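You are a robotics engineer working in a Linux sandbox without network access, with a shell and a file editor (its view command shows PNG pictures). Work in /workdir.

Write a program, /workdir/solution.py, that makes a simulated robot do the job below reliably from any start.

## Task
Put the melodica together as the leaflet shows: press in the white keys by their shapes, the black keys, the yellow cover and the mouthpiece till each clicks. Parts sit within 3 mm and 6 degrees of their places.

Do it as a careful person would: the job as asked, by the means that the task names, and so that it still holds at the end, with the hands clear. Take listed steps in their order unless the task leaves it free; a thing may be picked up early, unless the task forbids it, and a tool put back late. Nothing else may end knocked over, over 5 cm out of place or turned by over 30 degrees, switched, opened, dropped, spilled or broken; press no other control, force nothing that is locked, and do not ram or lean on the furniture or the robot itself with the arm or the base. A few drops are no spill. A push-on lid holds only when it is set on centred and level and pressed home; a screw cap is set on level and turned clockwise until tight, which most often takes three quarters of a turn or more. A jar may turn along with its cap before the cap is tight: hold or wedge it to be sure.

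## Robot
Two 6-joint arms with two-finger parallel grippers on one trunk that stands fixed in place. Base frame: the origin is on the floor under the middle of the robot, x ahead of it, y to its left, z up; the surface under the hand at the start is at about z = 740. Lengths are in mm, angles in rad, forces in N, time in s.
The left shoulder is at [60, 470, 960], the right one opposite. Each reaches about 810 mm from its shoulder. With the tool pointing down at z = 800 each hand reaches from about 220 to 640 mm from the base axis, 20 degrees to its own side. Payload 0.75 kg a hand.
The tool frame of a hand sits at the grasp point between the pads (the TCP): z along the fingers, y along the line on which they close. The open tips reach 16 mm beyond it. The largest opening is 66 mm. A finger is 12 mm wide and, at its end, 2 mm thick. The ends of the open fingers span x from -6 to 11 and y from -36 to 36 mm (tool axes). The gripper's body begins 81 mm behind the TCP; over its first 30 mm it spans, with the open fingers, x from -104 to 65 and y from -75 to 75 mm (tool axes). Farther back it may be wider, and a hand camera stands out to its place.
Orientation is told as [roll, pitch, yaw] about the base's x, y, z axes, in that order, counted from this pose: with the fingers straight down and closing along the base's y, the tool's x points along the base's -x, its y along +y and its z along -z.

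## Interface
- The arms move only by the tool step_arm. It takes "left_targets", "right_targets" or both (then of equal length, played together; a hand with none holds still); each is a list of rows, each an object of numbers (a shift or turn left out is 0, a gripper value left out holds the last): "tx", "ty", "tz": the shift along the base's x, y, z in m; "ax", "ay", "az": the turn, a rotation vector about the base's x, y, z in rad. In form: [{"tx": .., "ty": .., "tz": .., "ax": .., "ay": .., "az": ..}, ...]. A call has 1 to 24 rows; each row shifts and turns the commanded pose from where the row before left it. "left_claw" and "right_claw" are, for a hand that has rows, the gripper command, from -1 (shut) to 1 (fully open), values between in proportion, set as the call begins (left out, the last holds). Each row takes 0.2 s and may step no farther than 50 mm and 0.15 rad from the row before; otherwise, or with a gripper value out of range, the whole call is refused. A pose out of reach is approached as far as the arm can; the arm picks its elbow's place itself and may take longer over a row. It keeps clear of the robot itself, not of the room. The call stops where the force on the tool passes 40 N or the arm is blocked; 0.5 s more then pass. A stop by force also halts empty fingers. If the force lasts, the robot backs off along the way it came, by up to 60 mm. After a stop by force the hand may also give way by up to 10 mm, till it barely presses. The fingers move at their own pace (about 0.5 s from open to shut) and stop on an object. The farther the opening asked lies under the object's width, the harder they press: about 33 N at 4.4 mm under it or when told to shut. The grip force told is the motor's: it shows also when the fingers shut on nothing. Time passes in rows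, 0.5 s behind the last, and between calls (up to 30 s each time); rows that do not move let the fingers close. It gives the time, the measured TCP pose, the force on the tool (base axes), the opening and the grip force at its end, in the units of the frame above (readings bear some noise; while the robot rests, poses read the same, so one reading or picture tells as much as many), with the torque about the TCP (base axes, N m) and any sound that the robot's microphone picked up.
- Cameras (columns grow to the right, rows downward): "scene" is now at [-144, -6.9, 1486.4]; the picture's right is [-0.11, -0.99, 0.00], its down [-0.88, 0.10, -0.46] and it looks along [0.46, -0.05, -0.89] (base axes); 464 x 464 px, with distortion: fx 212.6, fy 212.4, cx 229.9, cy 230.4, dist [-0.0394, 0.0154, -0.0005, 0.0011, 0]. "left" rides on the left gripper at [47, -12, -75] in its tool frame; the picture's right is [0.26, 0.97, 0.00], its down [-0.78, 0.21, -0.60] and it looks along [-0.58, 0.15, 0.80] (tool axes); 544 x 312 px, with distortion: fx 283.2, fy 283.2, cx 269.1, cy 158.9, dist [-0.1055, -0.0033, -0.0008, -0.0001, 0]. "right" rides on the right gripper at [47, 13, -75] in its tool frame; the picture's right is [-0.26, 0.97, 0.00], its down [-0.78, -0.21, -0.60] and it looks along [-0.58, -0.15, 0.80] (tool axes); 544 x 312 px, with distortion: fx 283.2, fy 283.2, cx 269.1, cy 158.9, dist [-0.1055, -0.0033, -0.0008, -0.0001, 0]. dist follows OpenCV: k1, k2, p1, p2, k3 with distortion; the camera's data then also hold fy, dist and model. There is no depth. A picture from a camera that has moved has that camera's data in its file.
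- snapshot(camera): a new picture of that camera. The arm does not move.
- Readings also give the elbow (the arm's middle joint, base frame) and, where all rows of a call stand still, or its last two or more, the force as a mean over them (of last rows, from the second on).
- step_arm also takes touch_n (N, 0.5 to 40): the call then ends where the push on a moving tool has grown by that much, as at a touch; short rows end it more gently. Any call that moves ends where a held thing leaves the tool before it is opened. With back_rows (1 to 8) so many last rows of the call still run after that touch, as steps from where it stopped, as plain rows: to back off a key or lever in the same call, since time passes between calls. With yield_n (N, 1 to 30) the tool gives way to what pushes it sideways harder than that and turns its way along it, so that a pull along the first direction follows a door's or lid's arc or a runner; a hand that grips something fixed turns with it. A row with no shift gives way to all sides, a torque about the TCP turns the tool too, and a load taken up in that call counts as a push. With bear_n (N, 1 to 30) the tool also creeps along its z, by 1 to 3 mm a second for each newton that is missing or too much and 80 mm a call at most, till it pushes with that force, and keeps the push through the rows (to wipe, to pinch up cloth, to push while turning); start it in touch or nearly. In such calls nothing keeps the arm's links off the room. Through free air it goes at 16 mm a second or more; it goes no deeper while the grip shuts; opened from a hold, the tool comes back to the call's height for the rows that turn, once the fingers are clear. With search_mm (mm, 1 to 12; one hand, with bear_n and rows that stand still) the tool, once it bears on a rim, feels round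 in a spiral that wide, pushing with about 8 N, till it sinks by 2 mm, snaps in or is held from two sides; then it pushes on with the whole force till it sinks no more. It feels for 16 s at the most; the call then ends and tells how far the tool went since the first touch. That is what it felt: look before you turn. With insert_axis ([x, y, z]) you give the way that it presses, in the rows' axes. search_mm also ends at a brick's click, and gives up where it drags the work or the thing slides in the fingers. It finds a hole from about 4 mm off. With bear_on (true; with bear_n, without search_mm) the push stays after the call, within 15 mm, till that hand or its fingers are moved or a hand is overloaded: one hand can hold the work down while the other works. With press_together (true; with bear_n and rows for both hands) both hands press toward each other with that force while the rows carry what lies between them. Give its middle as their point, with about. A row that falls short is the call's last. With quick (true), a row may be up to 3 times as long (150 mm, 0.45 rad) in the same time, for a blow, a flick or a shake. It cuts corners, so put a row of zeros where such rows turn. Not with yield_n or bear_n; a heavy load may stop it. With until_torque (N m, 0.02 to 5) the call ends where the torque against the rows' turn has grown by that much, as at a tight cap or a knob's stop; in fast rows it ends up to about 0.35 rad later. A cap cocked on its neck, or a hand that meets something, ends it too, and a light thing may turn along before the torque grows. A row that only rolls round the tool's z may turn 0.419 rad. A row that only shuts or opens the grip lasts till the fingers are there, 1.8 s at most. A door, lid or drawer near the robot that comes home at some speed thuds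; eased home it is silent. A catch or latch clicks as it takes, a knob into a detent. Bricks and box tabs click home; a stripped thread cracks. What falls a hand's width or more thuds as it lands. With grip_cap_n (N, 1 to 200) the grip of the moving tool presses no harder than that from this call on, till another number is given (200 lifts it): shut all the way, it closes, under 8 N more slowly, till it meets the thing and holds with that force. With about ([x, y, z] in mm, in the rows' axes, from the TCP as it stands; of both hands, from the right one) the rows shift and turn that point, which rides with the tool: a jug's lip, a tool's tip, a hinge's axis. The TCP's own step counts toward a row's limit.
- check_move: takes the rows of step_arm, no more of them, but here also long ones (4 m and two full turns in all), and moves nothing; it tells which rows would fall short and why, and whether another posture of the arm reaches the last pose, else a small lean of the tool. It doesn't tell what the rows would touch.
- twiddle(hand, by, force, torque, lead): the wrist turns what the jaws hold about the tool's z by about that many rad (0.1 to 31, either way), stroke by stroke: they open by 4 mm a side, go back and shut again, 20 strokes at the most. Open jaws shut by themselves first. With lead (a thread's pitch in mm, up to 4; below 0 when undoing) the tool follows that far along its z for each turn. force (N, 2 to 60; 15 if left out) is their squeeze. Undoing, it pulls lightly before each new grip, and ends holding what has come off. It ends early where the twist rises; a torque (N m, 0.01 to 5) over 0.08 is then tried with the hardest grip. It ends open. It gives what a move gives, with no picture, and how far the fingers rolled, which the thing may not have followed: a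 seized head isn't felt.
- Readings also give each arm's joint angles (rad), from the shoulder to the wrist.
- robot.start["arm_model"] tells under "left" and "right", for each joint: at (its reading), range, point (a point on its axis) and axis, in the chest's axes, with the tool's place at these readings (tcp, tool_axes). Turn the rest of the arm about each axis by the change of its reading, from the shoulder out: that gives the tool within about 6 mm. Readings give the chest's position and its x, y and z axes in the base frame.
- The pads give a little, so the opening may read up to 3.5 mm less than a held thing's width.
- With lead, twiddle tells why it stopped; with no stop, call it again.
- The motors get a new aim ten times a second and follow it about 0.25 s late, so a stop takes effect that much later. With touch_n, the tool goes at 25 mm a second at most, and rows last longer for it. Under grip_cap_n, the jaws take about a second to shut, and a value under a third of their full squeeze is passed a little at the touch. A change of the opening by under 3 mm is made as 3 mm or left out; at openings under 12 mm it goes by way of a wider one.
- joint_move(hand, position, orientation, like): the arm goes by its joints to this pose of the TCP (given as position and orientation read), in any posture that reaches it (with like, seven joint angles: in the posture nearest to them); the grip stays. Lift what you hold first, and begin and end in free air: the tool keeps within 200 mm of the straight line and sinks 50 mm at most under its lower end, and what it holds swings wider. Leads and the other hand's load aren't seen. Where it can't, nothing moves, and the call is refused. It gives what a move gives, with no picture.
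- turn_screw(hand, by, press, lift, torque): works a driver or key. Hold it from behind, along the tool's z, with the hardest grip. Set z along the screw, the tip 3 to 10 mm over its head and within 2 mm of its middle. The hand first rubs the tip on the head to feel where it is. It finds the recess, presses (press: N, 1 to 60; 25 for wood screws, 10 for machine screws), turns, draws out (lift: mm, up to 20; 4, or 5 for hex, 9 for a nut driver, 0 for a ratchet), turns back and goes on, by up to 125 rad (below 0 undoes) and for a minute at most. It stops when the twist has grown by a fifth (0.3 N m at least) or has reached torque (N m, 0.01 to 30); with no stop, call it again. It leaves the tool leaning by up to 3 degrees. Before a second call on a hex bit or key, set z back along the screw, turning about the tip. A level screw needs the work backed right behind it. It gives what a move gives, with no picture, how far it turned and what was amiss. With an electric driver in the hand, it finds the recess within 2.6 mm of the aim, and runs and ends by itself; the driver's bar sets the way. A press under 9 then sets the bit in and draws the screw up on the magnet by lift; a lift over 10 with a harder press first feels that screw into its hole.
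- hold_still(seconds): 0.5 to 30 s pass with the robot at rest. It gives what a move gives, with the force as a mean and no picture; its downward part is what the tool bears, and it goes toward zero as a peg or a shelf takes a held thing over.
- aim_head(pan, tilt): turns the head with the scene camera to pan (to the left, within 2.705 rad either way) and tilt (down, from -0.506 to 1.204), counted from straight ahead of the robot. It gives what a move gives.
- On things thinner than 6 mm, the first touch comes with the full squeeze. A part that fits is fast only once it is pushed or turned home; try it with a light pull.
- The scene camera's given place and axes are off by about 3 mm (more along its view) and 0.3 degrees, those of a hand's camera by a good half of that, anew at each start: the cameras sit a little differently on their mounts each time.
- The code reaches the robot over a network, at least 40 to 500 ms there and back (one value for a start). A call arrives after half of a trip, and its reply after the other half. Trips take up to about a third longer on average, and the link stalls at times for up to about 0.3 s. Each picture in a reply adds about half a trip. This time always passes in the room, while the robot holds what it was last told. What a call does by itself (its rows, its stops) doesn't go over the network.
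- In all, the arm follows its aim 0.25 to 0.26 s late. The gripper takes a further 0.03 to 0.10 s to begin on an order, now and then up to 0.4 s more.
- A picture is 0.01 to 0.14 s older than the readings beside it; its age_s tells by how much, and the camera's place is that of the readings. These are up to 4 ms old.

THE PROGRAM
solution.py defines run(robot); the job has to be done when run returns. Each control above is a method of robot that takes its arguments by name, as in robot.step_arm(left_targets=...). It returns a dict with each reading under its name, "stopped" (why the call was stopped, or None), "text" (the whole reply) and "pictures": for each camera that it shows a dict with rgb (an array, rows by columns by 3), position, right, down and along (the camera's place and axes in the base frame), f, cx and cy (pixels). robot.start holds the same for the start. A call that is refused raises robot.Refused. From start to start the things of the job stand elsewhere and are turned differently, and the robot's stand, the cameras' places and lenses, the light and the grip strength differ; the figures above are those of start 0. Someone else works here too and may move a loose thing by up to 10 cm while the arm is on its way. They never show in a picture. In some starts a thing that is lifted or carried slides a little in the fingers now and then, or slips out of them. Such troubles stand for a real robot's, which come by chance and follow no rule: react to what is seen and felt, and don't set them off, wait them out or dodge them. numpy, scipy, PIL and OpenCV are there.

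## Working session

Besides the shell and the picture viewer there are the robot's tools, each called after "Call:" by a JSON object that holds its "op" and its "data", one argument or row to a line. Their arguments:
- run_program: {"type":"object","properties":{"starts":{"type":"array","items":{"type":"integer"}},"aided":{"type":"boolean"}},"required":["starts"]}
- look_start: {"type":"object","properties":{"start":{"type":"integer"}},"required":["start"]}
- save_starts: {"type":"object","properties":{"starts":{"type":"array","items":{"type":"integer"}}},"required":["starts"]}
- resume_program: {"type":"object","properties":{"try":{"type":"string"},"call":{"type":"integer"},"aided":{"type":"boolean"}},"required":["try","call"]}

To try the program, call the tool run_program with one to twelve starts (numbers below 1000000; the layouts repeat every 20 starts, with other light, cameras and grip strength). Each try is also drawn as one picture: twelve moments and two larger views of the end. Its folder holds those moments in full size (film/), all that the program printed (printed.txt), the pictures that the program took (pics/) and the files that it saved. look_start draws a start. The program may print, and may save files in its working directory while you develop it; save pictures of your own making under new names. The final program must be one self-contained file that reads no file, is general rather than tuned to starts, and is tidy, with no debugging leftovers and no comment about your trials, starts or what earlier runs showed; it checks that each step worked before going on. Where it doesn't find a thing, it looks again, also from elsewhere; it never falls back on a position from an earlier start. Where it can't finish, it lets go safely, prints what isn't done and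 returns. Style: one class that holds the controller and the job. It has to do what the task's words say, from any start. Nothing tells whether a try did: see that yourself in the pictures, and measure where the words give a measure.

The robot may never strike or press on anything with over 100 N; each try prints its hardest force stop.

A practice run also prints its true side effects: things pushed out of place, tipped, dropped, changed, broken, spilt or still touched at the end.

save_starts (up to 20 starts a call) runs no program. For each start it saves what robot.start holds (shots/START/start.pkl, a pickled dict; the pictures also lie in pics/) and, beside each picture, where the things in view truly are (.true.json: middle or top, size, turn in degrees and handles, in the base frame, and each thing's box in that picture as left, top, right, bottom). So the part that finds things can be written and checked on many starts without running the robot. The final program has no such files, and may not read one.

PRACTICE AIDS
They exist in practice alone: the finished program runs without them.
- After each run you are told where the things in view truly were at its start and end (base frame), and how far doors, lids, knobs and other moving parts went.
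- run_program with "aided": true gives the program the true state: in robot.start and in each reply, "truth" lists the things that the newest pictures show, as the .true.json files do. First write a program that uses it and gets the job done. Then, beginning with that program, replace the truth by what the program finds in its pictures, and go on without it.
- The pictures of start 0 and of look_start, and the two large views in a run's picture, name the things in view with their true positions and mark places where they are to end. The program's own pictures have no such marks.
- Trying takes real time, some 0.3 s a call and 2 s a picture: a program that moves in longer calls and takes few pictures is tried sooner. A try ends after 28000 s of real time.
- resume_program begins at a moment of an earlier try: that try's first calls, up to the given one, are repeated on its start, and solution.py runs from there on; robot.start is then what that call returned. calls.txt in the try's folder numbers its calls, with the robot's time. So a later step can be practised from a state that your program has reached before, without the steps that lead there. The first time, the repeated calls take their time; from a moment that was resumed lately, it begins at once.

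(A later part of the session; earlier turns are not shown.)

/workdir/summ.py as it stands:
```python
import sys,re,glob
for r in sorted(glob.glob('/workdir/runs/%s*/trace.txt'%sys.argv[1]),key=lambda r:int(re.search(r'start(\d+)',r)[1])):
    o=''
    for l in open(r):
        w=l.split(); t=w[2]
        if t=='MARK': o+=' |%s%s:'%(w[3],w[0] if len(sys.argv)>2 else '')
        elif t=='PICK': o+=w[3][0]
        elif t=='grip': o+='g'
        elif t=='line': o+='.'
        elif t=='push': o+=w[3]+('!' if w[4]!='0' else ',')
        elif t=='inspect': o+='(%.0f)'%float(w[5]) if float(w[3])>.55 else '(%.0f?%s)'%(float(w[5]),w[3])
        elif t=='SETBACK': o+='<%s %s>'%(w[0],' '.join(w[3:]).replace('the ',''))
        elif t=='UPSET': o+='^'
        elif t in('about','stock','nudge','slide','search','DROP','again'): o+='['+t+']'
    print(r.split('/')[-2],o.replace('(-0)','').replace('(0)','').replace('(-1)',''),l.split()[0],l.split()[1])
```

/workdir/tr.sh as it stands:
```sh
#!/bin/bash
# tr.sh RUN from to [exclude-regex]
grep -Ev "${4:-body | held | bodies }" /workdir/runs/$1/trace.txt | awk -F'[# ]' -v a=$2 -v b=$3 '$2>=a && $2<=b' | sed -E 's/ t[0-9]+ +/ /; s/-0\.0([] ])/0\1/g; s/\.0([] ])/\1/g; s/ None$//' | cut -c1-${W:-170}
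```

Call:
{"op": "run_program", "data": {
  "starts": [200,202,203,204,206,207,209,210]
}}

```text
start 200: the program ran to its end; ended at 1856 s after 1272 calls; force stops 0; side effects: none; picture: runs/042_start200/film.png
truly, at the start (base frame, mm): melodica body middle [430.0, -65.0, 758.0], turned -94.0 degrees; white melodica key middle [348.0, -378.0, 758.0], turned -90.0 degrees; white melodica key middle [348.0, -243.0, 758.0], turned -90.0 degrees; white melodica key middle [488.0, -333.0, 758.0], turned -90.0 degrees; white melodica key middle [373.0, -497.0, 750.0], turned 67.0 degrees; white melodica key middle [348.0, -288.0, 758.0], turned -90.0 degrees; white melodica key middle [488.0, -378.0, 758.0], turned -90.0 degrees; white melodica key middle [488.0, -243.0, 758.0], turned -90.0 degrees; white melodica key middle [348.0, -333.0, 758.0], turned -90.0 degrees; white melodica key middle [505.0, -489.0, 753.0], turned 12.0 degrees; white melodica key middle [488.0, -288.0, 758.0], turned -90.0 degrees; black melodica key middle [612.0, 443.0, 748.0], turned 76.0 degrees; black melodica key middle [567.0, 380.0, 762.0], turned -58.0 degrees; black melodica key middle [288.0, 209.0, 745.0], turned 2.0 degrees; black melodica key middle [531.0, 143.0, 745.0], turned 113.0 degrees; black melodica key middle [703.0, 405.0, 749.0], turned 40.0 degrees
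truly, at the end (base frame, mm): melodica body middle [421.0, -86.0, 767.0], turned -94.0 degrees; white melodica key middle [409.0, -139.0, 777.0], turned -94.0 degrees; white melodica key middle [418.0, -10.0, 769.0], turned -94.0 degrees; white melodica key middle [411.0, -117.0, 776.0], turned -94.0 degrees; white melodica key middle [420.0, 11.0, 768.0], turned -94.0 degrees; white melodica key middle [412.0, -96.0, 775.0], turned -94.0 degrees; white melodica key middle [413.0, -74.0, 773.0], turned -94.0 degrees; white melodica key middle [416.0, -32.0, 771.0], turned -94.0 degrees; white melodica key middle [415.0, -53.0, 772.0], turned -94.0 degrees; white melodica key middle [408.0, -160.0, 779.0], turned -94.0 degrees; white melodica key middle [406.0, -181.0, 780.0], turned -94.0 degrees; black melodica key middle [435.0, -108.0, 780.0], turned -94.0 degrees; black melodica key middle [442.0, -1.0, 773.0], turned -94.0 degrees; black melodica key middle [437.0, -65.0, 777.0], turned -94.0 degrees; black melodica key middle [436.0, -87.0, 779.0], turned -94.0 degrees; black melodica key middle [430.0, -172.0, 784.0], turned -94.0 degrees
Stopped: the body is not where it was. Not in place: 1 x cover, 1 x mouthpiece.

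start 202: the program ran to its end; ended at 1493 s after 1103 calls; force stops 0; side effects: none; picture: runs/042_start202/film.png
truly, at the start (base frame, mm): melodica body middle [503.0, -18.0, 758.0], turned -90.0 degrees; white melodica key middle [398.0, -378.0, 758.0], turned -90.0 degrees; white melodica key middle [398.0, -243.0, 758.0], turned -90.0 degrees; white melodica key middle [538.0, -333.0, 758.0], turned -90.0 degrees; white melodica key middle [394.0, -439.0, 758.0], turned -74.0 degrees; white melodica key middle [398.0, -288.0, 758.0], turned -90.0 degrees; white melodica key middle [538.0, -378.0, 758.0], turned -90.0 degrees; white melodica key middle [519.0, -200.0, 750.0], turned 92.0 degrees; white melodica key middle [398.0, -333.0, 758.0], turned -90.0 degrees; white melodica key middle [615.0, -485.0, 750.0], turned 81.0 degrees; white melodica key middle [538.0, -288.0, 758.0], turned -90.0 degrees; black melodica key middle [595.0, 381.0, 748.0], turned 147.0 degrees; black melodica key middle [390.0, 335.0, 745.0], turned -175.0 degrees; black melodica key middle [582.0, 265.0, 763.0], turned -123.0 degrees; black melodica key middle [525.0, 242.0, 750.0], turned -48.0 degrees; black melodica key middle [461.0, 416.0, 745.0], turned -58.0 degrees
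truly, at the end (base frame, mm): melodica body middle [493.0, -13.0, 758.0], turned -91.0 degrees; white melodica key middle [487.0, 83.0, 766.0], turned -91.0 degrees; white melodica key middle [485.0, -3.0, 765.0], turned -91.0 degrees; white melodica key middle [484.0, -110.0, 766.0], turned -91.0 degrees; white melodica key middle [486.0, 19.0, 766.0], turned -91.0 degrees; white melodica key middle [486.0, 62.0, 766.0], turned -91.0 degrees; white melodica key middle [485.0, -24.0, 766.0], turned -91.0 degrees; white melodica key middle [486.0, 40.0, 766.0], turned -91.0 degrees; white melodica key middle [484.0, -67.0, 766.0], turned -91.0 degrees; white melodica key middle [484.0, -89.0, 766.0], turned -91.0 degrees; white melodica key middle [485.0, -46.0, 766.0], turned -91.0 degrees; black melodica key middle [509.0, 8.0, 770.0], turned -91.0 degrees; black melodica key middle [508.0, -35.0, 770.0], turned -91.0 degrees; black melodica key middle [509.0, 51.0, 770.0], turned -91.0 degrees; black melodica key middle [508.0, -78.0, 770.0], turned -91.0 degrees; black melodica key middle [508.0, -14.0, 770.0], turned -91.0 degrees
All parts are in place.

start 203: the program ran to its end; ended at 1690 s after 1312 calls; force stops 0; side effects: none; picture: runs/042_start203/film.png
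truly, at the start (base frame, mm): melodica body middle [453.0, -18.0, 758.0], turned -90.0 degrees; white melodica key middle [319.0, -360.0, 758.0], turned -92.0 degrees; white melodica key middle [324.0, -225.0, 758.0], turned -92.0 degrees; white melodica key middle [460.0, -320.0, 758.0], turned -92.0 degrees; white melodica key middle [318.0, -405.0, 758.0], turned -92.0 degrees; white melodica key middle [322.0, -270.0, 758.0], turned -92.0 degrees; white melodica key middle [459.0, -365.0, 758.0], turned -92.0 degrees; white melodica key middle [464.0, -230.0, 758.0], turned -92.0 degrees; white melodica key middle [321.0, -315.0, 758.0], turned -92.0 degrees; white melodica key middle [403.0, -495.0, 750.0], turned 95.0 degrees; white melodica key middle [462.0, -275.0, 758.0], turned -92.0 degrees; black melodica key middle [443.0, 423.0, 750.0], turned -175.0 degrees; black melodica key middle [398.0, 357.0, 763.0], turned -92.0 degrees; black melodica key middle [396.0, 312.0, 763.0], turned -92.0 degrees; black melodica key middle [437.0, 190.0, 745.0], turned 65.0 degrees; black melodica key middle [527.0, 420.0, 750.0], turned 87.0 degrees
truly, at the end (base frame, mm): melodica body middle [444.0, -24.0, 758.0], turned -90.0 degrees; white melodica key middle [436.0, 8.0, 765.0], turned -91.0 degrees; white melodica key middle [437.0, 51.0, 766.0], turned -90.0 degrees; white melodica key middle [435.0, -121.0, 765.0], turned -90.0 degrees; white melodica key middle [435.0, -78.0, 765.0], turned -91.0 degrees; white melodica key middle [435.0, -99.0, 766.0], turned -90.0 degrees; white melodica key middle [436.0, -35.0, 765.0], turned -90.0 degrees; white melodica key middle [436.0, 30.0, 766.0], turned -90.0 degrees; white melodica key middle [437.0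, 73.0, 765.0], turned -91.0 degrees; white melodica key middle [436.0, -13.0, 765.0], turned -90.0 degrees; white melodica key middle [435.0, -56.0, 766.0], turned -90.0 degrees; black melodica key middle [459.0, -24.0, 770.0], turned -90.0 degrees; black melodica key middle [458.0, -110.0, 770.0], turned -90.0 degrees; black melodica key middle [459.0, 40.0, 770.0], turned -90.0 degrees; black melodica key middle [459.0, -3.0, 770.0], turned -90.0 degrees; black melodica key middle [459.0, -46.0, 770.0], turned -90.0 degrees
All parts are in place.

start 204: the program ran to its end; ended at 1861 s after 1186 calls; force stops 0; side effects: none; picture: runs/042_start204/film.png
truly, at the start (base frame, mm): melodica body middle [404.0, -94.0, 758.0], turned 81.0 degrees; white melodica key middle [295.0, -464.0, 758.0], turned -91.0 degrees; white melodica key middle [297.0, -329.0, 758.0], turned -91.0 degrees; white melodica key middle [435.0, -421.0, 758.0], turned -91.0 degrees; white melodica key middle [294.0, -509.0, 758.0], turned -91.0 degrees; white melodica key middle [296.0, -374.0, 758.0], turned -91.0 degrees; white melodica key middle [435.0, -466.0, 758.0], turned -91.0 degrees; white melodica key middle [437.0, -331.0, 758.0], turned -91.0 degrees; white melodica key middle [296.0, -419.0, 758.0], turned -91.0 degrees; white melodica key middle [464.0, -528.0, 758.0], turned 99.0 degrees; white melodica key middle [436.0, -376.0, 758.0], turned -91.0 degrees; black melodica key middle [307.0, 283.0, 745.0], turned 33.0 degrees; black melodica key middle [417.0, 281.0, 763.0], turned -98.0 degrees; black melodica key middle [369.0, 237.0, 747.0], turned -180.0 degrees; black melodica key middle [435.0, 108.0, 745.0], turned 69.0 degrees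; black melodica key middle [448.0, 341.0, 750.0], turned 179.0 degrees
truly, at the end (base frame, mm): melodica body middle [400.0, -94.0, 758.0], turned 80.0 degrees; white melodica key middle [401.0, -127.0, 766.0], turned 80.0 degrees; white melodica key middle [409.0, -85.0, 766.0], turned 80.0 degrees; white melodica key middle [424.0, 0.0, 766.0], turned 80.0 degrees; white melodica key middle [416.0, -42.0, 766.0], turned 80.0 degrees; white melodica key middle [420.0, -21.0, 766.0], turned 80.0 degrees; white melodica key middle [405.0, -106.0, 766.0], turned 80.0 degrees; white melodica key middle [397.0, -148.0, 766.0], turned 80.0 degrees; white melodica key middle [390.0, -190.0, 766.0], turned 80.0 degrees; white melodica key middle [393.0, -169.0, 766.0], turned 80.0 degrees; white melodica key middle [412.0, -63.0, 766.0], turned 80.0 degrees; black melodica key middle [384.0, -91.0, 770.0], turned 80.0 degrees; black melodica key middle [395.0, -28.0, 770.0], turned 80.0 degrees; black melodica key middle [388.0, -70.0, 770.0], turned 80.0 degrees; black melodica key middle [373.0, -155.0, 770.0], turned 80.0 degrees; black melodica key middle [399.0, -7.0, 770.0], turned 80.0 degrees
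All parts are in place.

start 206: the program ran to its end; ended at 1809 s after 1299 calls; force stops 0; side effects: none; picture: runs/042_start206/film.png
truly, at the start (base frame, mm): melodica body middle [460.0, -31.0, 758.0], turned 89.0 degrees; white melodica key middle [360.0, -415.0, 758.0], turned -89.0 degrees; white melodica key middle [289.0, -234.0, 750.0], turned 128.0 degrees; white melodica key middle [499.0, -367.0, 758.0], turned -89.0 degrees; white melodica key middle [317.0, -524.0, 750.0], turned -94.0 degrees; white melodica key middle [358.0, -325.0, 758.0], turned -89.0 degrees; white melodica key middle [500.0, -412.0, 758.0], turned -89.0 degrees; white melodica key middle [473.0, -210.0, 750.0], turned -71.0 degrees; white melodica key middle [359.0, -370.0, 758.0], turned -89.0 degrees; white melodica key middle [636.0, -477.0, 750.0], turned -53.0 degrees; white melodica key middle [498.0, -322.0, 758.0], turned -89.0 degrees; black melodica key middle [422.0, 341.0, 746.0], turned 86.0 degrees; black melodica key middle [436.0, 262.0, 763.0], turned -96.0 degrees; black melodica key middle [431.0, 218.0, 763.0], turned -96.0 degrees; black melodica key middle [382.0, 171.0, 749.0], turned 174.0 degrees; black melodica key middle [637.0, 388.0, 745.0], turned 55.0 degrees
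truly, at the end (base frame, mm): melodica body middle [475.0, -208.0, 758.0], turned 90.0 degrees; white melodica key middle [482.0, -240.0, 766.0], turned 90.0 degrees; white melodica key middle [482.0, -197.0, 765.0], turned 90.0 degrees; white melodica key middle [483.0, -262.0, 766.0], turned 90.0 degrees; white melodica key middle [482.0, -154.0, 766.0], turned 90.0 degrees; white melodica key middle [483.0, -283.0, 766.0], turned 90.0 degrees; white melodica key middle [482.0, -219.0, 766.0], turned 90.0 degrees; white melodica key middle [482.0, -176.0, 766.0], turned 90.0 degrees; white melodica key middle [483.0, -305.0, 766.0], turned 90.0 degrees; white melodica key middle [482.0, -133.0, 766.0], turned 90.0 degrees; white melodica key middle [482.0, -111.0, 766.0], turned 90.0 degrees; black melodica key middle [459.0, -186.0, 770.0], turned 90.0 degrees; black melodica key middle [460.0, -294.0, 770.0], turned 90.0 degrees; black melodica key middle [460.0, -273.0, 770.0], turned 90.0 degrees; black melodica key middle [460.0, -230.0, 770.0], turned 90.0 degrees; black melodica key middle [460.0, -208.0, 770.0], turned 90.0 degrees
Stopped: the right hand was stopped. Not in place: 1 x mouthpiece.

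start 207: the program ran to its end; ended at 1648 s after 1142 calls; force stops 0; side effects: none; picture: runs/042_start207/film.png
truly, at the start (base frame, mm): melodica body middle [503.0, -32.0, 758.0], turned -92.0 degrees; white melodica key middle [422.0, -462.0, 758.0], turned -94.0 degrees; white melodica key middle [429.0, -313.0, 758.0], turned 91.0 degrees; white melodica key middle [565.0, -428.0, 758.0], turned -94.0 degrees; white melodica key middle [419.0, -507.0, 758.0], turned -94.0 degrees; white melodica key middle [428.0, -373.0, 758.0], turned -94.0 degrees; white melodica key middle [561.0, -472.0, 758.0], turned -94.0 degrees; white melodica key middle [571.0, -338.0, 758.0], turned -94.0 degrees; white melodica key middle [425.0, -418.0, 758.0], turned -94.0 degrees; white melodica key middle [469.0, -587.0, 750.0], turned 70.0 degrees; white melodica key middle [568.0, -383.0, 758.0], turned -94.0 degrees; black melodica key middle [389.0, 338.0, 745.0], turned 83.0 degrees; black melodica key middle [505.0, 254.0, 748.0], turned 179.0 degrees; black melodica key middle [562.0, 209.0, 763.0], turned -91.0 degrees; black melodica key middle [561.0, 164.0, 763.0], turned -91.0 degrees; black melodica key middle [545.0, 407.0, 745.0], turned -75.0 degrees
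truly, at the end (base frame, mm): melodica body middle [488.0, -24.0, 758.0], turned -91.0 degrees; white melodica key middle [480.0, 9.0, 766.0], turned -91.0 degrees; white melodica key middle [480.0, -13.0, 765.0], turned -91.0 degrees; white melodica key middle [481.0, 30.0, 766.0], turned -91.0 degrees; white melodica key middle [482.0, 73.0, 766.0], turned -91.0 degrees; white melodica key middle [481.0, 52.0, 766.0], turned -91.0 degrees; white melodica key middle [479.0, -99.0, 766.0], turned -91.0 degrees; white melodica key middle [478.0, -120.0, 766.0], turned -91.0 degrees; white melodica key middle [479.0, -77.0, 766.0], turned -91.0 degrees; white melodica key middle [480.0, -34.0, 766.0], turned -91.0 degrees; white melodica key middle [479.0, -56.0, 766.0], turned -91.0 degrees; black melodica key middle [503.0, -24.0, 770.0], turned -91.0 degrees; black melodica key middle [504.0, -2.0, 770.0], turned -91.0 degrees; black melodica key middle [504.0, 41.0, 770.0], turned -91.0 degrees; black melodica key middle [504.0, 62.0, 770.0], turned -91.0 degrees; black melodica key middle [503.0, -45.0, 770.0], turned -91.0 degrees
All parts are in place.

start 209: the program ran to its end; ended at 1456 s after 1112 calls; force stops 0; side effects: none; picture: runs/042_start209/film.png
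truly, at the start (base frame, mm): melodica body middle [453.0, -18.0, 758.0], turned -90.0 degrees; white melodica key middle [348.0, -378.0, 758.0], turned -90.0 degrees; white melodica key middle [253.0, -262.0, 750.0], turned -172.0 degrees; white melodica key middle [488.0, -333.0, 758.0], turned -90.0 degrees; white melodica key middle [372.0, -522.0, 750.0], turned 164.0 degrees; white melodica key middle [348.0, -288.0, 758.0], turned -90.0 degrees; white melodica key middle [488.0, -378.0, 758.0], turned -90.0 degrees; white melodica key middle [488.0, -243.0, 758.0], turned -90.0 degrees; white melodica key middle [348.0, -333.0, 758.0], turned -90.0 degrees; white melodica key middle [512.0, -459.0, 754.0], turned 59.0 degrees; white melodica key middle [488.0, -288.0, 758.0], turned -90.0 degrees; black melodica key middle [399.0, 420.0, 745.0], turned 142.0 degrees; black melodica key middle [457.0, 320.0, 762.0], turned 117.0 degrees; black melodica key middle [468.0, 261.0, 750.0], turned 8.0 degrees; black melodica key middle [475.0, 177.0, 745.0], turned 143.0 degrees; black melodica key middle [588.0, 437.0, 745.0], turned 108.0 degrees
truly, at the end (base frame, mm): melodica body middle [445.0, -10.0, 758.0], turned -89.0 degrees; white melodica key middle [436.0, 86.0, 766.0], turned -89.0 degrees; white melodica key middle [437.0, -21.0, 766.0], turned -89.0 degrees; white melodica key middle [438.0, -107.0, 766.0], turned -89.0 degrees; white melodica key middle [437.0, 22.0, 766.0], turned -89.0 degrees; white melodica key middle [436.0, 65.0, 766.0], turned -89.0 degrees; white melodica key middle [437.0, 1.0, 766.0], turned -89.0 degrees; white melodica key middle [437.0, 44.0, 766.0], turned -89.0 degrees; white melodica key middle [438.0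, -64.0, 765.0], turned -89.0 degrees; white melodica key middle [438.0, -85.0, 766.0], turned -89.0 degrees; white melodica key middle [437.0, -42.0, 766.0], turned -89.0 degrees; black melodica key middle [459.0, 55.0, 770.0], turned -89.0 degrees; black melodica key middle [459.0, 76.0, 770.0], turned -89.0 degrees; black melodica key middle [460.0, -31.0, 770.0], turned -89.0 degrees; black melodica key middle [460.0, 12.0, 770.0], turned -89.0 degrees; black melodica key middle [460.0, -10.0, 770.0], turned -89.0 degrees
All parts are in place.

start 210: the program ran to its end; ended at 1677 s after 1156 calls; force stops 0; side effects: none; picture: runs/042_start210/film.png
truly, at the start (base frame, mm): melodica body middle [486.0, -42.0, 758.0], turned -105.0 degrees; white melodica key middle [337.0, -384.0, 758.0], turned -88.0 degrees; white melodica key middle [333.0, -249.0, 758.0], turned -88.0 degrees; white melodica key middle [476.0, -334.0, 758.0], turned -88.0 degrees; white melodica key middle [305.0, -544.0, 750.0], turned 111.0 degrees; white melodica key middle [335.0, -294.0, 758.0], turned -88.0 degrees; white melodica key middle [513.0, -403.0, 757.0], turned 91.0 degrees; white melodica key middle [497.0, -227.0, 758.0], turned -82.0 degrees; white melodica key middle [336.0, -339.0, 758.0], turned -88.0 degrees; white melodica key middle [550.0, -503.0, 750.0], turned -81.0 degrees; white melodica key middle [511.0, -291.0, 757.0], turned 84.0 degrees; black melodica key middle [437.0, 502.0, 745.0], turned 8.0 degrees; black melodica key middle [366.0, 299.0, 750.0], turned 9.0 degrees; black melodica key middle [387.0, 215.0, 761.0], turned 112.0 degrees; black melodica key middle [417.0, 185.0, 763.0], turned -83.0 degrees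; black melodica key middle [593.0, 493.0, 745.0], turned -135.0 degrees
truly, at the end (base frame, mm): melodica body middle [467.0, -44.0, 758.0], turned -107.0 degrees; white melodica key middle [444.0, -93.0, 765.0], turned -107.0 degrees; white melodica key middle [482.0, 31.0, 766.0], turned -107.0 degrees; white melodica key middle [431.0, -134.0, 766.0], turned -107.0 degrees; white melodica key middle [469.0, -10.0, 765.0], turned -107.0 degrees; white melodica key middle [463.0, -31.0, 766.0], turned -107.0 degrees; white melodica key middle [437.0, -113.0, 766.0], turned -107.0 degrees; white melodica key middle [450.0, -72.0, 766.0], turned -107.0 degrees; white melodica key middle [488.0, 51.0, 766.0], turned -107.0 degrees; white melodica key middle [456.0, -52.0, 766.0], turned -107.0 degrees; white melodica key middle [476.0, 10.0, 765.0], turned -107.0 degrees; black melodica key middle [482.0, -48.0, 770.0], turned -107.0 degrees; black melodica key middle [488.0, -28.0, 770.0], turned -107.0 degrees; black melodica key middle [507.0, 34.0, 770.0], turned -107.0 degrees; black melodica key middle [501.0, 13.0, 770.0], turned -107.0 degrees; black melodica key middle [475.0, -69.0, 770.0], turned -107.0 degrees
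All parts are in place.
```

```bash
cd /workdir; sort -k3 -n v/mem.log | grep Mem | tail -1; pkill -f "free -m"; python summ.py 042 x | cut -c1-2000 | sed -E 's/\|[0-9]+#[0-9]+:[A-Za-z]g+\.*[0-9,()!]*( |$)//g'
```

```text
Mem:            3984        1290        2447          13         510        2694
042_start200 [stock] |0#123:Lg.................7,12,....7,12,17,...<#189 part did not find its seat> |0#190:...7,12,12,(8)12! |6#391:[slide][again]Rg...7,12! |15#901:[nudge]g[about]bgg.7,12,(2)12! |16#984:[nudge]g[about]bgg..7,(4)12! |17#1070:cg...........7,12,.........7,12,12,17!(17)12,17,<#1149 body is not where it was> |17#1149:[again](14)12,17,<#1177 body is not where it was> |17#1177:[again]<#1188 body was not made out> |17#1188:[again]<#1201 body is not where it was> |17#1201:[again]<#1212 body was not made out> |17#1212:[again]<#1226 body is not where it was> |17#1226:[again](15)12,17,<#1254 body is not where it was> |17#1254:[again]<#1270 body is not where it was> |17#1270: #1270 t1847
042_start202 [stock] |14#793:bg<#812 part is not where it was> |14#812:g......7,(4)12! |19#1101: #1101 t1485
042_start203 [stock] |0#121:Lgg...7,12,12,(1?0.40)[again](2?0.34)<#185 part did not stay in its seat> |0#185:[about][search]Lggg......7,12,12,(8)12! |16#1081:<#1081 no black key is within reach> |16#1081:[search][stock]bgg..7,(5)12! |18#1268:mg..7,12,12,^17! |19#1310: #1310 t1683
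042_start204 [stock] |8#406:[slide][again]Mg..7,12,17! |15#817:[nudge]g^<#827 part slipped out of fingers> |15#828:[about]bg.....7,12! |16#890:[nudge]g[about]bgg..12,17,(2)12!(1) |17#971:cg.............7,12,...........<#1032 part did not find its seat> |17#1033:..7,12,........7,12,17,...7,12,17,.....7,12,17,(2)12!(1) |18#1103:[slide][again]mgg...7,12,12,^17! |19#1184: #1184 t1853
042_start206 [stock] |11#605:b<#616 left hand was stopped> |11#616:[about]bgg..7,12! |14#798:bgg..7,12,(7)<#845 part has missed its seat> |14#845:bg<#860 body is not where it was> |14#861:^<#862 part slipped out of fingers> |14#862:[again][about][search](6)12!(2) |17#1042:cg.......................12,(1)12,17!(5)12,17,(4)<#1125 part did not go home> |17#1125:(5)12,17,(7)12,17,(3) |18#1151:mgg<#1182 body is not where it was> |18#1182:[again]<#1204 body's far end is out of reach> |18#1205:[about]mg<#1244 body's far end is out of reach> |18#1245:<#1251 right hand was stopped> |18#1252:[about]<#1273 right hand was stopped> |18#1274:<#1282 right hand was stopped> |18#1283:<#1289 right hand was stopped> |18#1290:<#1297 right hand was stopped> |18#1297: #1297 t1806
042_start207 [stock] |0#130:Lgg...........7,12,.....7,(6)12! |16#936:[nudge]g<#948 fingers missed part> |16#948:[about][nudge]g[about]bgg..7,(5)12! |18#1090:mg....7,12,...7,12! |19#1140: #1140 t1640
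042_start209 [stock] |0#122:Lg^<#132 part slipped out of fingers> |0#132:[about]Lgg....7,12,....7,12,17,.........12,(8)12! |1#236:M<#241 part is not where it was> |1#241:[about]Mgg.......7,12! |19#1110: #1110 t1450
042_start210 <#61 pictures of body do not agree><#119 pictures of body do not agree>[stock] |17#1051:cg.7,12,.......7,12,17,(3)12,17,23!(1) |19#1154: #1154 t1670
```

```bash
cd /workdir && W=170 ./tr.sh 042_start200 1070 1150 "line|rack" | cut -c1-170 | head -90
```

```text
#1070 body 0.83 [0.8 -1.1 0.4 0.1 0 -0.1]
#1070 bodies ((0.76 402) (0.88 685)) [0.4 -0.1 -0.2 0 0 -0.1]
#1070 inspect 0.83 100 -0.60 0.36 [0.2 -0.1 -0.6 0.1 0.1 -0.3]
#1070 MARK 17 cpu 133.85
#1070 PICK cover right [271.6 1.2 760.2] [0 0 1] 5.57 ([-14.3 0 3.3] [-0.3 0 -1])
#1073 take right 0.86 113 7.10 [2 -0.4 -1 0.7 -0.6 -0.3]
#1076 take right 0.90 229 13.52 [2.3 -0.6 -1.3 0.9 -0.4 -0.3]
#1081 grip [0.5 0 -0.4 0 0 0.1] 32.00 32
#1083 held right 0.97 103 5.47 [-0.1 0.1 1.3 -0.2 -0.4 -0.2]
#1083 CHAIN right 2.93 ([-13.4 0.1 4.8] [-0.3 0 -1])
#1088 body 0.85 [0.4 0.4 -0.5 0 0 -0.2]
#1088 bodies ((0.95 188) (0.86 1448)) [-0.7 0 -0.4 0 0 0]
#1088 held right 0.89 263 10.40 [-1 0 -0.2 -0.4 0.4 0.1]
#1088 off [28.9 31.8] 1.32 [-0.5 1.1 30.4 -0.1 -0.7 -0.1]
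#1091 body 0.82 [0 0.1 -0.2 0 0 0]
#1091 bodies ((0.94 173) (0.83 1342)) [-0.7 0.1 -0.5 0 0 0]
#1091 held right 0.78 270 14.33 [0.5 -0.1 0.7 0.4 -0.4 -0.2]
#1091 off [15.6 15.8] 0.82 [0.3 -0.3 15.7 0.4 -0.1 0.2]
#1094 body 0.84 [-0.1 0.3 -0.3 0 0 0]
#1094 bodies ((0.92 177) (0.84 1216)) [-0.6 0.2 -0.5 0 0 0.1]
#1094 held right 0.86 270 14.32 [-1.4 0 0.1 0.3 0.3 0]
#1094 off [10.3 11.5] 2.10 [-1.7 1.2 10.9 0.6 -0.3 0]
#1102 body 0.84 [0.1 0.2 -0.3 0 0 0]
#1102 bodies ((0.93 173) (0.85 1189)) [-0.8 0.3 -0.5 0 0 0.1]
#1102 held right 0.85 272 14.20 [0 0 0.1 0.3 0 0]
#1102 off [10.2 9] 1.93 [-1.9 0.2 9.6 0.4 0.3 0]
#1108 body 0.83 [0 0.4 -0.3 0 0 0.1]
#1108 bodies ((0.92 184) (0.84 1189)) [-0.8 0.2 -0.6 0 0 0.1]
#1108 held right 0.84 276 13.94 [-0.1 0 0.2 0.3 0 -0.1]
#1108 off [10.2 10.5] 1.08 [-0.4 -0.9 10.3 0.4 -0.1 -0.1]
#1109 push 7 0 [0.2 -0.7 -3.4]
#1110 push 12 0 [0.1 -1.1 -3]
#1112 body 0.84 [-0.3 0.3 -0.4 0.1 0 0.2]
#1112 bodies ((0.92 180) (0.85 1143)) [-0.5 -0.3 -0.4 0 0 -0.1]
#1112 held right 0.82 276 9.94 [-1 0.2 -0.9 0.4 0.6 0.2]
#1112 off [7.6 10] 3.10 [-0.9 -1.7 8.8 0.7 -0.6 -0.7]
#1118 body 0.83 [0.4 -0.2 -0.2 0 0 -0.1]
#1118 bodies ((0.93 179) (0.85 1163)) [-1 0.1 -0.5 0 0 0.1]
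#1118 held right 0.85 276 14.86 [0.8 -0.1 0.6 0.1 -0.4 -0.3]
#1118 off [9 7.4] 1.42 [1 -0.3 8.2 0.3 0.4 0.3]
#1124 body 0.84 [-0.3 0.1 -0.3 0 0 0]
#1124 bodies ((0.94 194) (0.85 1192)) [-0.7 0.3 -0.5 0 0 0.1]
#1124 held right 0.84 280 13.78 [0 0 0.1 0.1 -0.1 -0.1]
#1124 off [11.4 10.8] 0.45 [0.3 0.2 11.1 0 0.1 0.1]
#1127 body 0.83 [0 0.3 -0.2 0 0 0]
#1127 bodies ((0.94 180) (0.85 1163)) [-0.8 0.3 -0.6 0 0 0.1]
#1127 held right 0.85 282 14.20 [0.1 0 -0.1 0 -0.4 0]
#1127 off [8.6 7.5] 0.31 [0.1 0.3 8 0.2 0.2 0]
#1128 push 7 0 [0.2 -0.7 -2.3]
#1129 push 12 0 [0.7 -0.6 -6.3]
#1131 body 0.83 [1.3 -0.5 -0.4 0 0 -0.1]
#1131 bodies ((0.95 152) (0.85 1110)) [-1 0.1 -0.5 0 0 0.1]
#1131 held right 0.87 252 6.83 [0.3 0.2 -1.7 -0.5 0.3 0.5]
#1131 off [2.4 4] 0.50 [0.4 0.2 3.2 -0.7 -0.4 0]
#1132 push 12 0 [0.1 -0.4 -1.3]
#1133 push 17 1 [0.5 -1 -3.1]
#1137 body 0.36 [6.7 10.2 0 0 0 2.6]
#1137 bodies ((0.31 436) (0.45 1453)) [2.6 -0.7 -0.3 0 0 -0.1]
#1137 inspect 0.89 291 16.88 6.23 [1.5 -3.4 9 -1.4 -3.8 -1.3]
#1143 push 12 0 [0.5 -0.6 0.3]
#1144 push 17 0 [0.4 -0.2 -0.2]
#1149 body 0.28 [0.9 -2 0.4 0 0 -0.5]
#1149 bodies ((0.30 627) (0.28 1194)) [0.1 0.7 0.2 0 0 -0.1]
#1149 SETBACK the body is not where it was
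#1149 MARK 17 cpu 144.73
```

```bash
cd /workdir && cat sh.py | head -30; python sh.py 042_start200 1131 1137; grep -A32 "^#113[3-5] " runs/042_start200/texts.txt | grep -E "^#|right_(pos|ori|ft|width|finger)|heard|stop" | cut -c1-200
```

```text
from exp4 import *
run=sys.argv[1]; ims=[];lab=[]; sc=float(os.environ.get('SC',1.5))
for n in sys.argv[2:]:
    d=loadd(run,n)
    for v in d['views']: ims.append(draw(v,[] if os.environ.get('RAW') else d['shapes'],sc)); lab.append(n+v.hand[0])
sheet(ims,'v/a.png',int(os.environ.get('C',2)),1,lab)
#1133 step_arm {'right_targets': 9, 'quick': False}
right_position: [466.0, -71.7, 797.6]
right_orientation: [0.053, -0.274, 1.437]
right_ft_force: [-2.5, -2.4, -3.2]
right_width: 31.0
right_finger_force: 29.2
heard: snap
#1134 step_arm {'right_targets': 3, 'right_claw': 0.1515151515151516}
right_position: [465.9, -72.9, 797.7]
right_orientation: [0.056, -0.269, 1.433]
right_ft_force: [-4.5, -3.6, -2.1]
right_width: 37.8
right_finger_force: 0.0
#1135 step_arm {'right_targets': 7}
right_position: [464.9, -84.4, 840.2]
right_orientation: [0.052, -0.269, 1.438]
right_ft_force: [10.7, 9.6, -5.4]
right_width: 37.8
right_finger_force: 0.1
#1136 snapshot {'camera': 'right'}
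#1137 snapshot {'camera': 'left'}
#1138 step_arm {'right_targets': 1, 'right_claw': -1.0}
```

View /workdir/v/a.png

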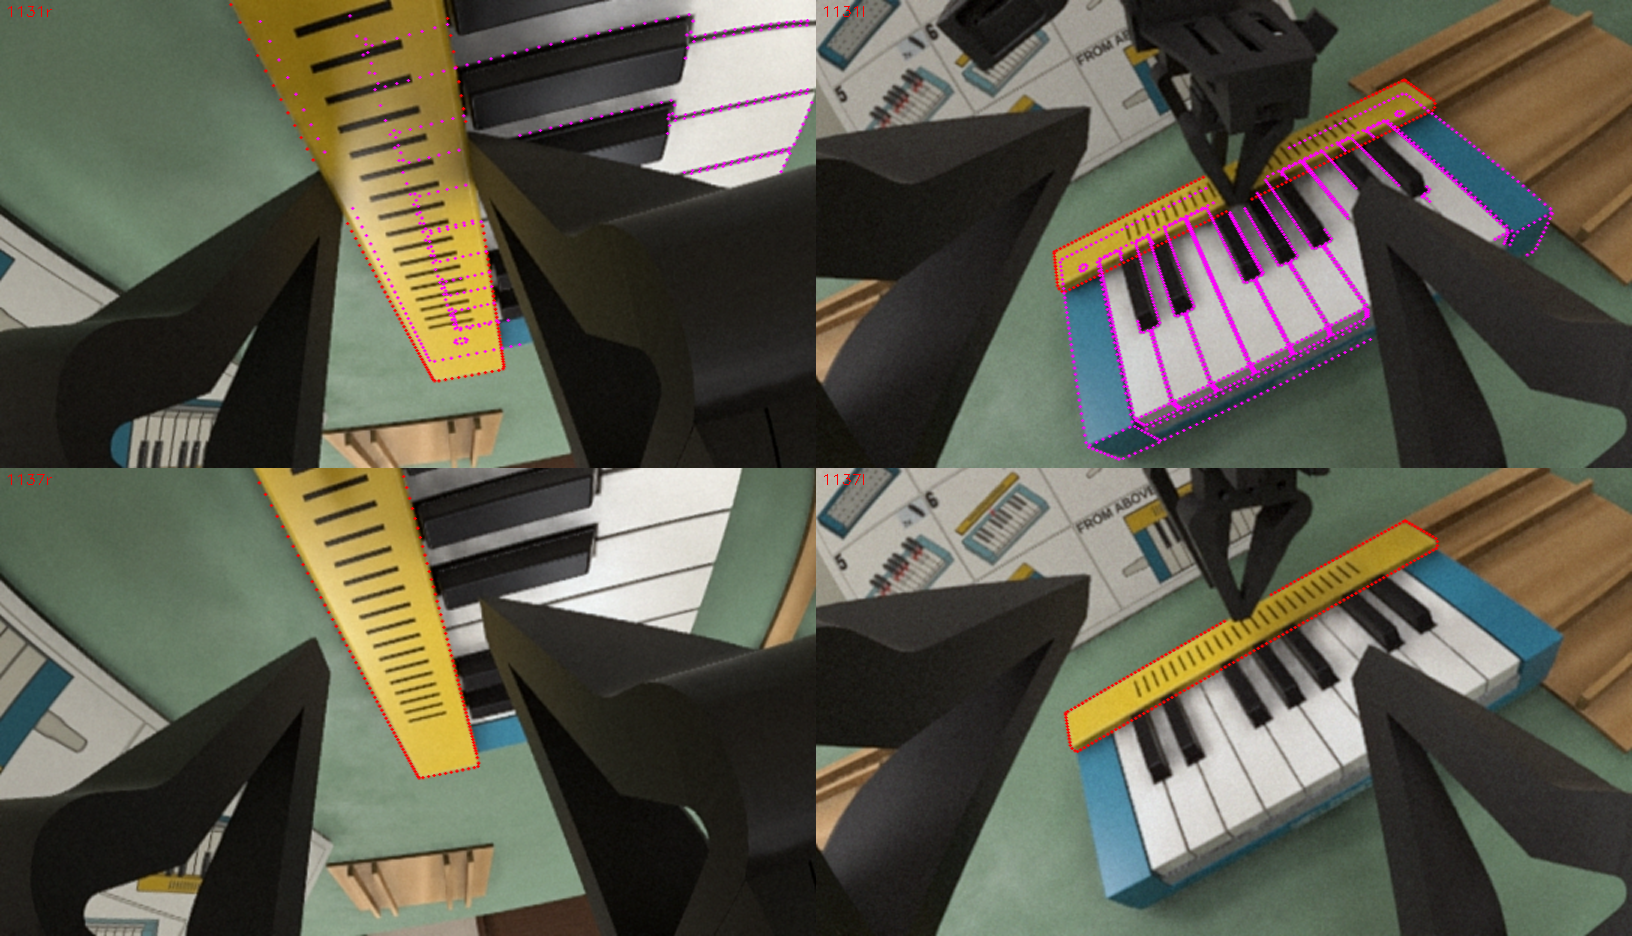

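```bash
cd /workdir && sed -n 1,179p src/p2_models.py | cut -c1-150
```

```text
# ---------------------------------------------------------------- the gripper

TIP = np.array([3.45, 0.0, 15.4])
FULL_OPENING, PAD_GIVE = 66.0, 1.0
GENTLE_GRIP, FULL_GRIP = 7, 200


@functools.lru_cache(200)
def finger_blades(opening):
    half = opening / 2
    return [solid(np.vstack([corners_of((-1.3, 8.2), s * (half + np.array([0.1, 1.56])), [15.4]),
                             corners_of((-20.4, 18.5), s * (half + np.array([5.3, 25.0])), [-37.15])]))
            for s in (1, -1)]


@functools.lru_cache(200)
def finger_solids(opening):
    half = opening / 2
    knuckle = [(-20.4, -37), (18.5, -37), (25.5, -45), (27.5, -51), (24, -58), (17, -74), (-21, -74), (-28, -55)]
    return finger_blades(opening) + [
        solid([(x, s * (half + y), z) for x, z in knuckle for y in (5.3, 26.5)]) for s in (1, -1)]


@functools.lru_cache(None)
def palm_solids(hand):
    camera_y = -13 * SIDE[hand]
    housing = [(-121, -121), (-108, -95), (-98, -95), (-58, -113), (-38, -116), (-38, -136), (-78, -141)]
    return [box((-22, 18), (-77, 77), (-99, -72)),
            solid(np.vstack([corners_of((-41, 33), (-25, 25), (-102, -88)),
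                             corners_of((-22, 18), (-77, 77), (-99, -88))])),
            box((17, 63), (camera_y - 12, camera_y + 12), (-95, -71)),
            box((-41, 16), (-26, 26), (-136, -98)),
            solid([(x, y, z) for x, z in housing for y in (-26, 26)]),
            solid(np.vstack([ring((0, 0, z), 2, 45, 8) for z in (-228, -130)]))]


def hand_solids(hand, opening):
    return finger_solids(opening) + palm_solids(hand)


@functools.lru_cache(None)
def hand_points(hand, opening, fine):
    """Points all over a gripper's fingertips, and over the rest of it."""
    points = skin(hand_solids(hand, opening), 11 if fine else 24)
    if fine:
        blades = skin(finger_blades(opening), 2.5)
        pads = corners_of((-3, 0, 3, 6, 9.7), np.array([1, -1]) * (opening / 2 + 1.5), (11, 16))
        points = np.vstack([points, blades[blades[:, 2] > -8], pads])
    return points[points[:, 2] > -20], points[points[:, 2] <= -20]


def arm_solids(hand, q, opening):
    tool, elbow, wrist = forward(hand, q)
    forearm = pose(elbow, rotations(2, q[0]) @ rotations(1, q[1] + q[2]))
    return [placed(FOREARM_SOLID, forearm)] + [placed(one, tool) for one in hand_solids(hand, opening)]


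OUTLINE = solid(np.vstack([one.corners for one in hand_solids("left", 30)])).corners
FOREARM_RADIUS = 45.0
FOREARM_SOLID = solid(np.vstack([ring((0, 0, z), 2, FOREARM_RADIUS, 8) for z in (-40, FOREARM)]))
TRUNK = [box((-300, 177), (-610, 610), (772, 834))] + [
    solid(np.vstack([ring((*SHOULDER[hand][:2], z), 2, 85, 8) for z in (830, 1010)])) for hand in HANDS]


# ---------------------------------------------------------------- the melodica

PITCH = 21.5
PLATE_Z, BODY_Z, PEG_LENGTH, HOLE_RADIUS = 24.5, 36.5, 9.0, 2.7
WHITE_ORDER = ("L", "M", "R", "L", "M", "M", "R", "L", "M", "R")
TAIL = {"L": (-10.15, 4.7), "M": (-4.7, 4.7), "R": (-4.7, 10.15)}
WHITE_X, WHITE_Y = PITCH * (np.arange(10) - 4.5), -6.5
BLACK_X, BLACK_Y = PITCH * np.array([-4.0, -3, -1, 0, 1, 3, 4]), 16.6
COVER_Y = 49.8
PEGS = {kind: [(0, -36), (np.mean(TAIL[kind]), 36)] for kind in TAIL}
PEGS.update(black=[(0, -22.0), (0, 24.0)], cover=[(-119, 0), (119, 0)])
KEY_SEATS = ([(kind, pose((x, WHITE_Y, PLATE_Z))) for kind, x in zip(WHITE_ORDER, WHITE_X)]
             + [("black", pose((x, BLACK_Y, PLATE_Z))) for x in BLACK_X])
HOLES = np.array([carry(seat, (*peg, 0)) for kind, seat in KEY_SEATS for peg in PEGS[kind]])


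def peg_solids(kind):
    return [solid(np.vstack([ring((*peg, z), 2, radius) for z, radius in ((0, 2.5), (-6.5, 2.5), (-PEG_LENGTH, 1))]))
            for peg in PEGS[kind]]


def white_solids(kind):
    return [box((-10.15, 10.15), (-56, -11.1), (0, 12)), box(TAIL[kind], (-11.1, 56), (0, 12))] + peg_solids(kind)


def black_solids():
    ridge = np.vstack([corners_of((-4.5, 4.5), (-32.8, 15.4), [11.8]), corners_of((-4.3, 4.3), (-27.7, 15.4), [20.6])])
    return [box((-4.5, 4.5), (-32.8, 32.7), (0, 11.8)), solid(ridge)] + peg_solids("black")


def mouthpiece_solids():
    profiles = (((0, 5.6), (12.5, 5.6), (14, 4.6)), ((0, 10), (-14, 10), (-20.5, 8.6)),
                ((-20.5, 8.6), (-45.5, 7.1), (-48, 4.8)))
    return [solid(np.vstack([ring((x, 0, 0), 0, radius, 16) for x, radius in profile])) for profile in profiles]


def cover_solids():
    return [solid(np.vstack([corners_of((-134, 134), (-16, 16), (1, 7.4)),
                             corners_of((-133, 133), (-15, 15), (0, 8.4))]))] + peg_solids("cover")


def rack_solids(length, width, rails, height):
    return [box((-length / 2, length / 2), (-width / 2, width / 2), (0, 5))] + [
        box((side * x - 3, side * x + 3), (-width / 2, width / 2), (5, height)) for x in rails for side in (1, -1)]


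def hole_rims(centres):
    """The rims of holes in a level face, as a shape."""
    outward = np.tile(ring((0, 0, 0), 2, 1, 8), (len(centres), 1))
    points, up = np.repeat(centres, 8, 0) + HOLE_RADIUS * outward, np.tile(UP, (len(outward), 1))
    return Record(solids=[], points=points, corners=points, along=np.cross(up, outward),
                  faces=np.stack([up, -outward], 1), across=9 * np.stack([outward, -up], 1),
                  sharp=np.ones(len(points), bool), tone=np.full(len(points), LIGHT))


BODY = shape_of([box((side * 108.5, side * 135), (-65, 66.5), (0, BODY_Z)) for side in (1, -1)]
                + [box((-108.5, 108.5), (50.5, 66.5), (0, BODY_Z)),
                   box((-108.5, 108.5), (-64.6, 50.5), (0, PLATE_Z))], 4)
SHAPES = {kind: shape_of(white_solids(kind), 2.5, LIGHT) for kind in TAIL}
SHAPES.update(black=shape_of(black_solids(), 1.8, DARK), cover=shape_of(cover_solids(), 3, YELLOW),
              mouthpiece=shape_of(mouthpiece_solids(), 2, LIGHT))
WHITE_RACK = shape_of(rack_solids(264, 220, (46, 94), 17), 6)
BLACK_RACK = shape_of(rack_solids(170, 180, (36, 60), 17), 6)
LEAFLET_LEAN = pose(turn=(0, 0.55, 0))
LEAFLET = solid(np.vstack([carry(LEAFLET_LEAN, corners_of((-3, 6), (-215, 215), (0, 307))),
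                           corners_of([170], (-215, 215), [0])]))
STAND_HEIGHT = 14.0
STANDS = {"cover": [box((side * 80, side * 90), (-23, 23), (-STAND_HEIGHT, 0)) for side in (1, -1)]
          + [box((-80, 80), (-9, 9), (-STAND_HEIGHT, 4 - STAND_HEIGHT))],
          "mouthpiece": [box((-49, 11), (-18, 18), (-16, -10)), box((-22, 8), (-16.5, 16.5), (-16, -4))]}
SOCKET = pose((-135, -18.2, 20.1))
CENTRES = {kind: np.array([0.0, 0, 6]) for kind in SHAPES} | {"black": np.array([0.0, 0, 9]), "mouthpiece": np.array([-17.0, 0, 0])}
JOB = KEY_SEATS + [("cover", pose((0, COVER_Y, BODY_Z))), ("mouthpiece", SOCKET)]
RIMS = hole_rims(np.vstack([HOLES, [(x, COVER_Y, BODY_Z) for x, _ in PEGS["cover"]]]))
# The turns that leave a part as it is, and the way that it goes into its seat.
SYMMETRY = {kind: np.eye(4)[None] for kind in SHAPES} | {
    "cover": np.array([np.eye(4), pose(turn=np.pi * UP)]),
    "mouthpiece": np.array([pose(turn=(turn * DEG, 0, 0)) for turn in range(0, 360, 20)])}
INWARD = {kind: -UP for kind in SHAPES} | {"mouthpiece": np.array([1.0, 0, 0])}
LENGTHWISE = {kind: 1 for kind in SHAPES} | {"cover": 0, "mouthpiece": 0}
# How far from home a part stands at the mouth of its seat, and when it is started so that it stays.
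MOUTH = {kind: PEG_LENGTH for kind in SHAPES} | {"mouthpiece": 14.0}
STARTED = 7.5
PRESS_SPOTS = {kind: np.array([0.0, -17, 12]) for kind in TAIL} | {"black": 20.6 * UP, "cover": 8.4 * UP}
NAMES = {kind: "white key" for kind in TAIL} | {"black": "black key", "cover": "cover", "mouthpiece": "mouthpiece"}


@functools.lru_cache(None)
def shaded(kind, ends_only=False):
    """A part's shape as it shows in a hand's shadow, or just those edges that run across its length."""
    shape = SHAPES[kind]
    keep = (np.abs(shape.along[:, LENGTHWISE[kind]]) < 0.7) | (not ends_only)
    edges = {name: getattr(shape, name)[keep] for name in ("points", "along", "faces", "across", "sharp")}
    return Record(**vars(shape) | edges | {"tone": np.where(shape.tone == LIGHT, PLAIN, shape.tone)[keep]})


@functools.lru_cache(2)
def assembled(count):
    """The body with the first so many parts in it, as one shape."""
    whole = joined([(BODY, np.eye(4)), (RIMS, np.eye(4))] + [(SHAPES[kind], seat) for kind, seat in JOB[:count]])
    whole.solids = [one for one in whole.solids if np.ptp(one.corners, axis=0).max() > PEG_LENGTH + 1]
    return whole


def misfit(kind, p):
    """From a part's pose in its seat's frame: how far out each peg is, the most that one is out and beside,
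    and whether the part is so far off or tipped that no push would take it home."""
    marks = np.array([(14, 0, 0), (-10, 0, 0)] if kind == "mouthpiece" else [(*peg, -4) for peg in PEGS[kind]])
    gaps = carry(p, marks) - marks
    outs = -gaps @ INWARD[kind]
    beside = norm(gaps + np.outer(outs, INWARD[kind]), axis=1).max()
    tipped = kind in PEGS and abs(p[2, 1 - LENGTHWISE[kind]]) > 8 * DEG
    return Record(outs=outs, out=outs.max(), beside=beside, missed=beside > 2.5 or tipped)
```

```bash
cd /workdir && W=170 ./tr.sh 042_start206 1042 1205 "line|rack|bodies|held" | awk '{n=substr($1,2)+0; if (n<1062 || n>1095) print}' | cut -c1-150 | head -100
```

```text
#1042 body 0.61 [0.5 -0.1 -0.5 0.1 0.1 -0.1]
#1042 inspect 0.83 105 0.45 0.48 [-0.3 0.1 0.3 0.3 0 0.3]
#1042 MARK 17 cpu 116.34
#1042 PICK cover right [303.3 -28.1 760.1] [0 0 1] 4.94 ([14.3 0 3.3] [0.7 0 -0.7])
#1045 take right 0.87 127 1.54 [0.5 -0.4 -1 0.8 0 -0.7]
#1048 take right 0.86 256 1.90 [1.2 -0.4 -1.6 0.7 -0.1 -0.7]
#1052 grip [-0.1 -0.1 0.3 0 0.1 0] 31.80 32
#1054 CHAIN right 3.58 ([13.7 0 3] [0.7 0 -0.7])
#1058 body 0.70 [1.5 -0.8 0 0 0.1 0]
#1058 off [28.1 24.7] 1.79 [1.1 -0.9 26.4 0.2 0.8 0.3]
#1061 body 0.68 [-0.7 0.4 0.4 0 0.1 -0.1]
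#1061 off [16.1 16.3] 1.95 [1.3 -0.9 16.2 -0.3 0 0.3]
#1098 body 0.61 [-2.1 -0.6 -0.2 0 0.1 -0.1]
#1098 off [7.6 6.5] 1.31 [-0.3 0.2 7 0.1 0.3 0.5]
#1099 push 12 0 [0.3 -0.9 -0.3]
#1103 body 0.45 [1.6 -1.4 -0.2 -0.1 0.1 0.3]
#1103 inspect 0.81 284 1.19 0.41 [0 -0.1 0.7 0.1 -0.2 0.1]
#1108 push 12 0 [0.1 0 0.2]
#1109 push 17 1 [-0.4 0.7 -0.7]
#1114 body 0.49 [1.5 -1.1 -0.6 0.1 0.1 0.6]
#1114 inspect 0.79 311 5.38 1.11 [0.1 0.8 2.8 -0.1 1.2 -0.2]
#1119 push 12 0 [0 0.2 0.1]
#1120 push 17 0 [-1 0.8 0.2]
#1125 body 0.43 [0.9 0.1 0.2 0 0 0]
#1125 inspect 0.87 71 4.29 1.73 [0 0.3 3.4 0 -0.4 -0.7]
#1125 SETBACK the part did not go home
#1125 MARK 17 cpu 136.54
#1129 body 0.57 [-1.8 -0.1 0.7 -0.1 0.1 -0.2]
#1129 inspect 0.80 320 5.40 0.40 [0.3 0.2 2.6 -0.1 1.4 -0.1]
#1134 push 12 0 [0.1 0 0]
#1135 push 17 0 [-0.2 -0.4 0.1]
#1140 body 0.49 [-0.1 -1.2 -0.1 0 0.2 0]
#1140 inspect 0.64 280 6.69 1.62 [0 -0.1 3.3 0 1.6 -0.7]
#1145 push 12 0 [-0.3 0 -0.3]
#1146 push 17 0 [-0.2 0 -0.3]
#1151 body 0.40 [-0.5 0 0 0.1 0.1 0]
#1151 inspect 0.69 108 3.03 0.63 [0 0.3 1.4 0 0.8 -0.1]
#1151 MARK 18 cpu 143.55
#1151 PICK mouthpiece left [280.6 216.1 756.8] [0 0.1 1] 8.46 ([-39 -0.3 -0.9] [0 -0.3 -0.9]) ([-9 0.6 0.8] [0.5 0.6 0.7])
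#1154 take left 0.96 91 18.61 [0.2 0 -0.1 0 0.6 -0.1]
#1157 take left 0.94 180 35.05 [0 -0.1 -0.2 -0.1 0.8 -0.1]
#1160 grip [0.8 -0.5 0.5 0.1 0.3 -0.1] 15.10 16
#1162 CHAIN left 7.61 ([-39.9 -0.5 -1.4] [0 -0.3 -0.9]) ([-9 0.6 0.8] [0.5 0.6 0.7])
#1167 take right 0.91 60 9.16 [-0.5 0.3 1.4 0 0.5 0]
#1170 take right 0.91 118 17.20 [-0.8 0.2 2 0 0.6 0]
#1173 grip [0.1 0.5 0.3 0.2 -0.2 -0.1] 19.50 20
#1176 CHAIN right 2.28 ([-7.8 1.8 2.1] [0.5 0.6 0.7])
#1182 body 0.46 [-0.7 0.8 0.6 -0.1 0.1 -0.2]
#1182 SETBACK the body is not where it was
#1182 MARK 18 cpu 149.87
#1193 again 0.75 [-0.2 -0.5 0.9 0.1 0.3 0.2] [2 6.4 1.8 0 0.4 0.1]
#1193 CHAIN right 2.00 ([-7.8 1.8 2.1] [0.5 0.6 0.7])
#1198 body 0.61 [0.7 0.4 -0.9 0 -0.2 0]
#1198 off [22.6 22.6] 42.84 [-22.6 -26.5 -33.4 0.1 -0.8 1.1]
#1204 body 0.53 [1.7 0.2 -1 0 0 -0.2]
#1204 off [22.1 22.1] 4.13 [-22.1 1.1 -3.9 -0.3 0.6 -0.2]
#1204 SETBACK the body's far end is out of reach
#1205 MARK 18 cpu 159.25
```

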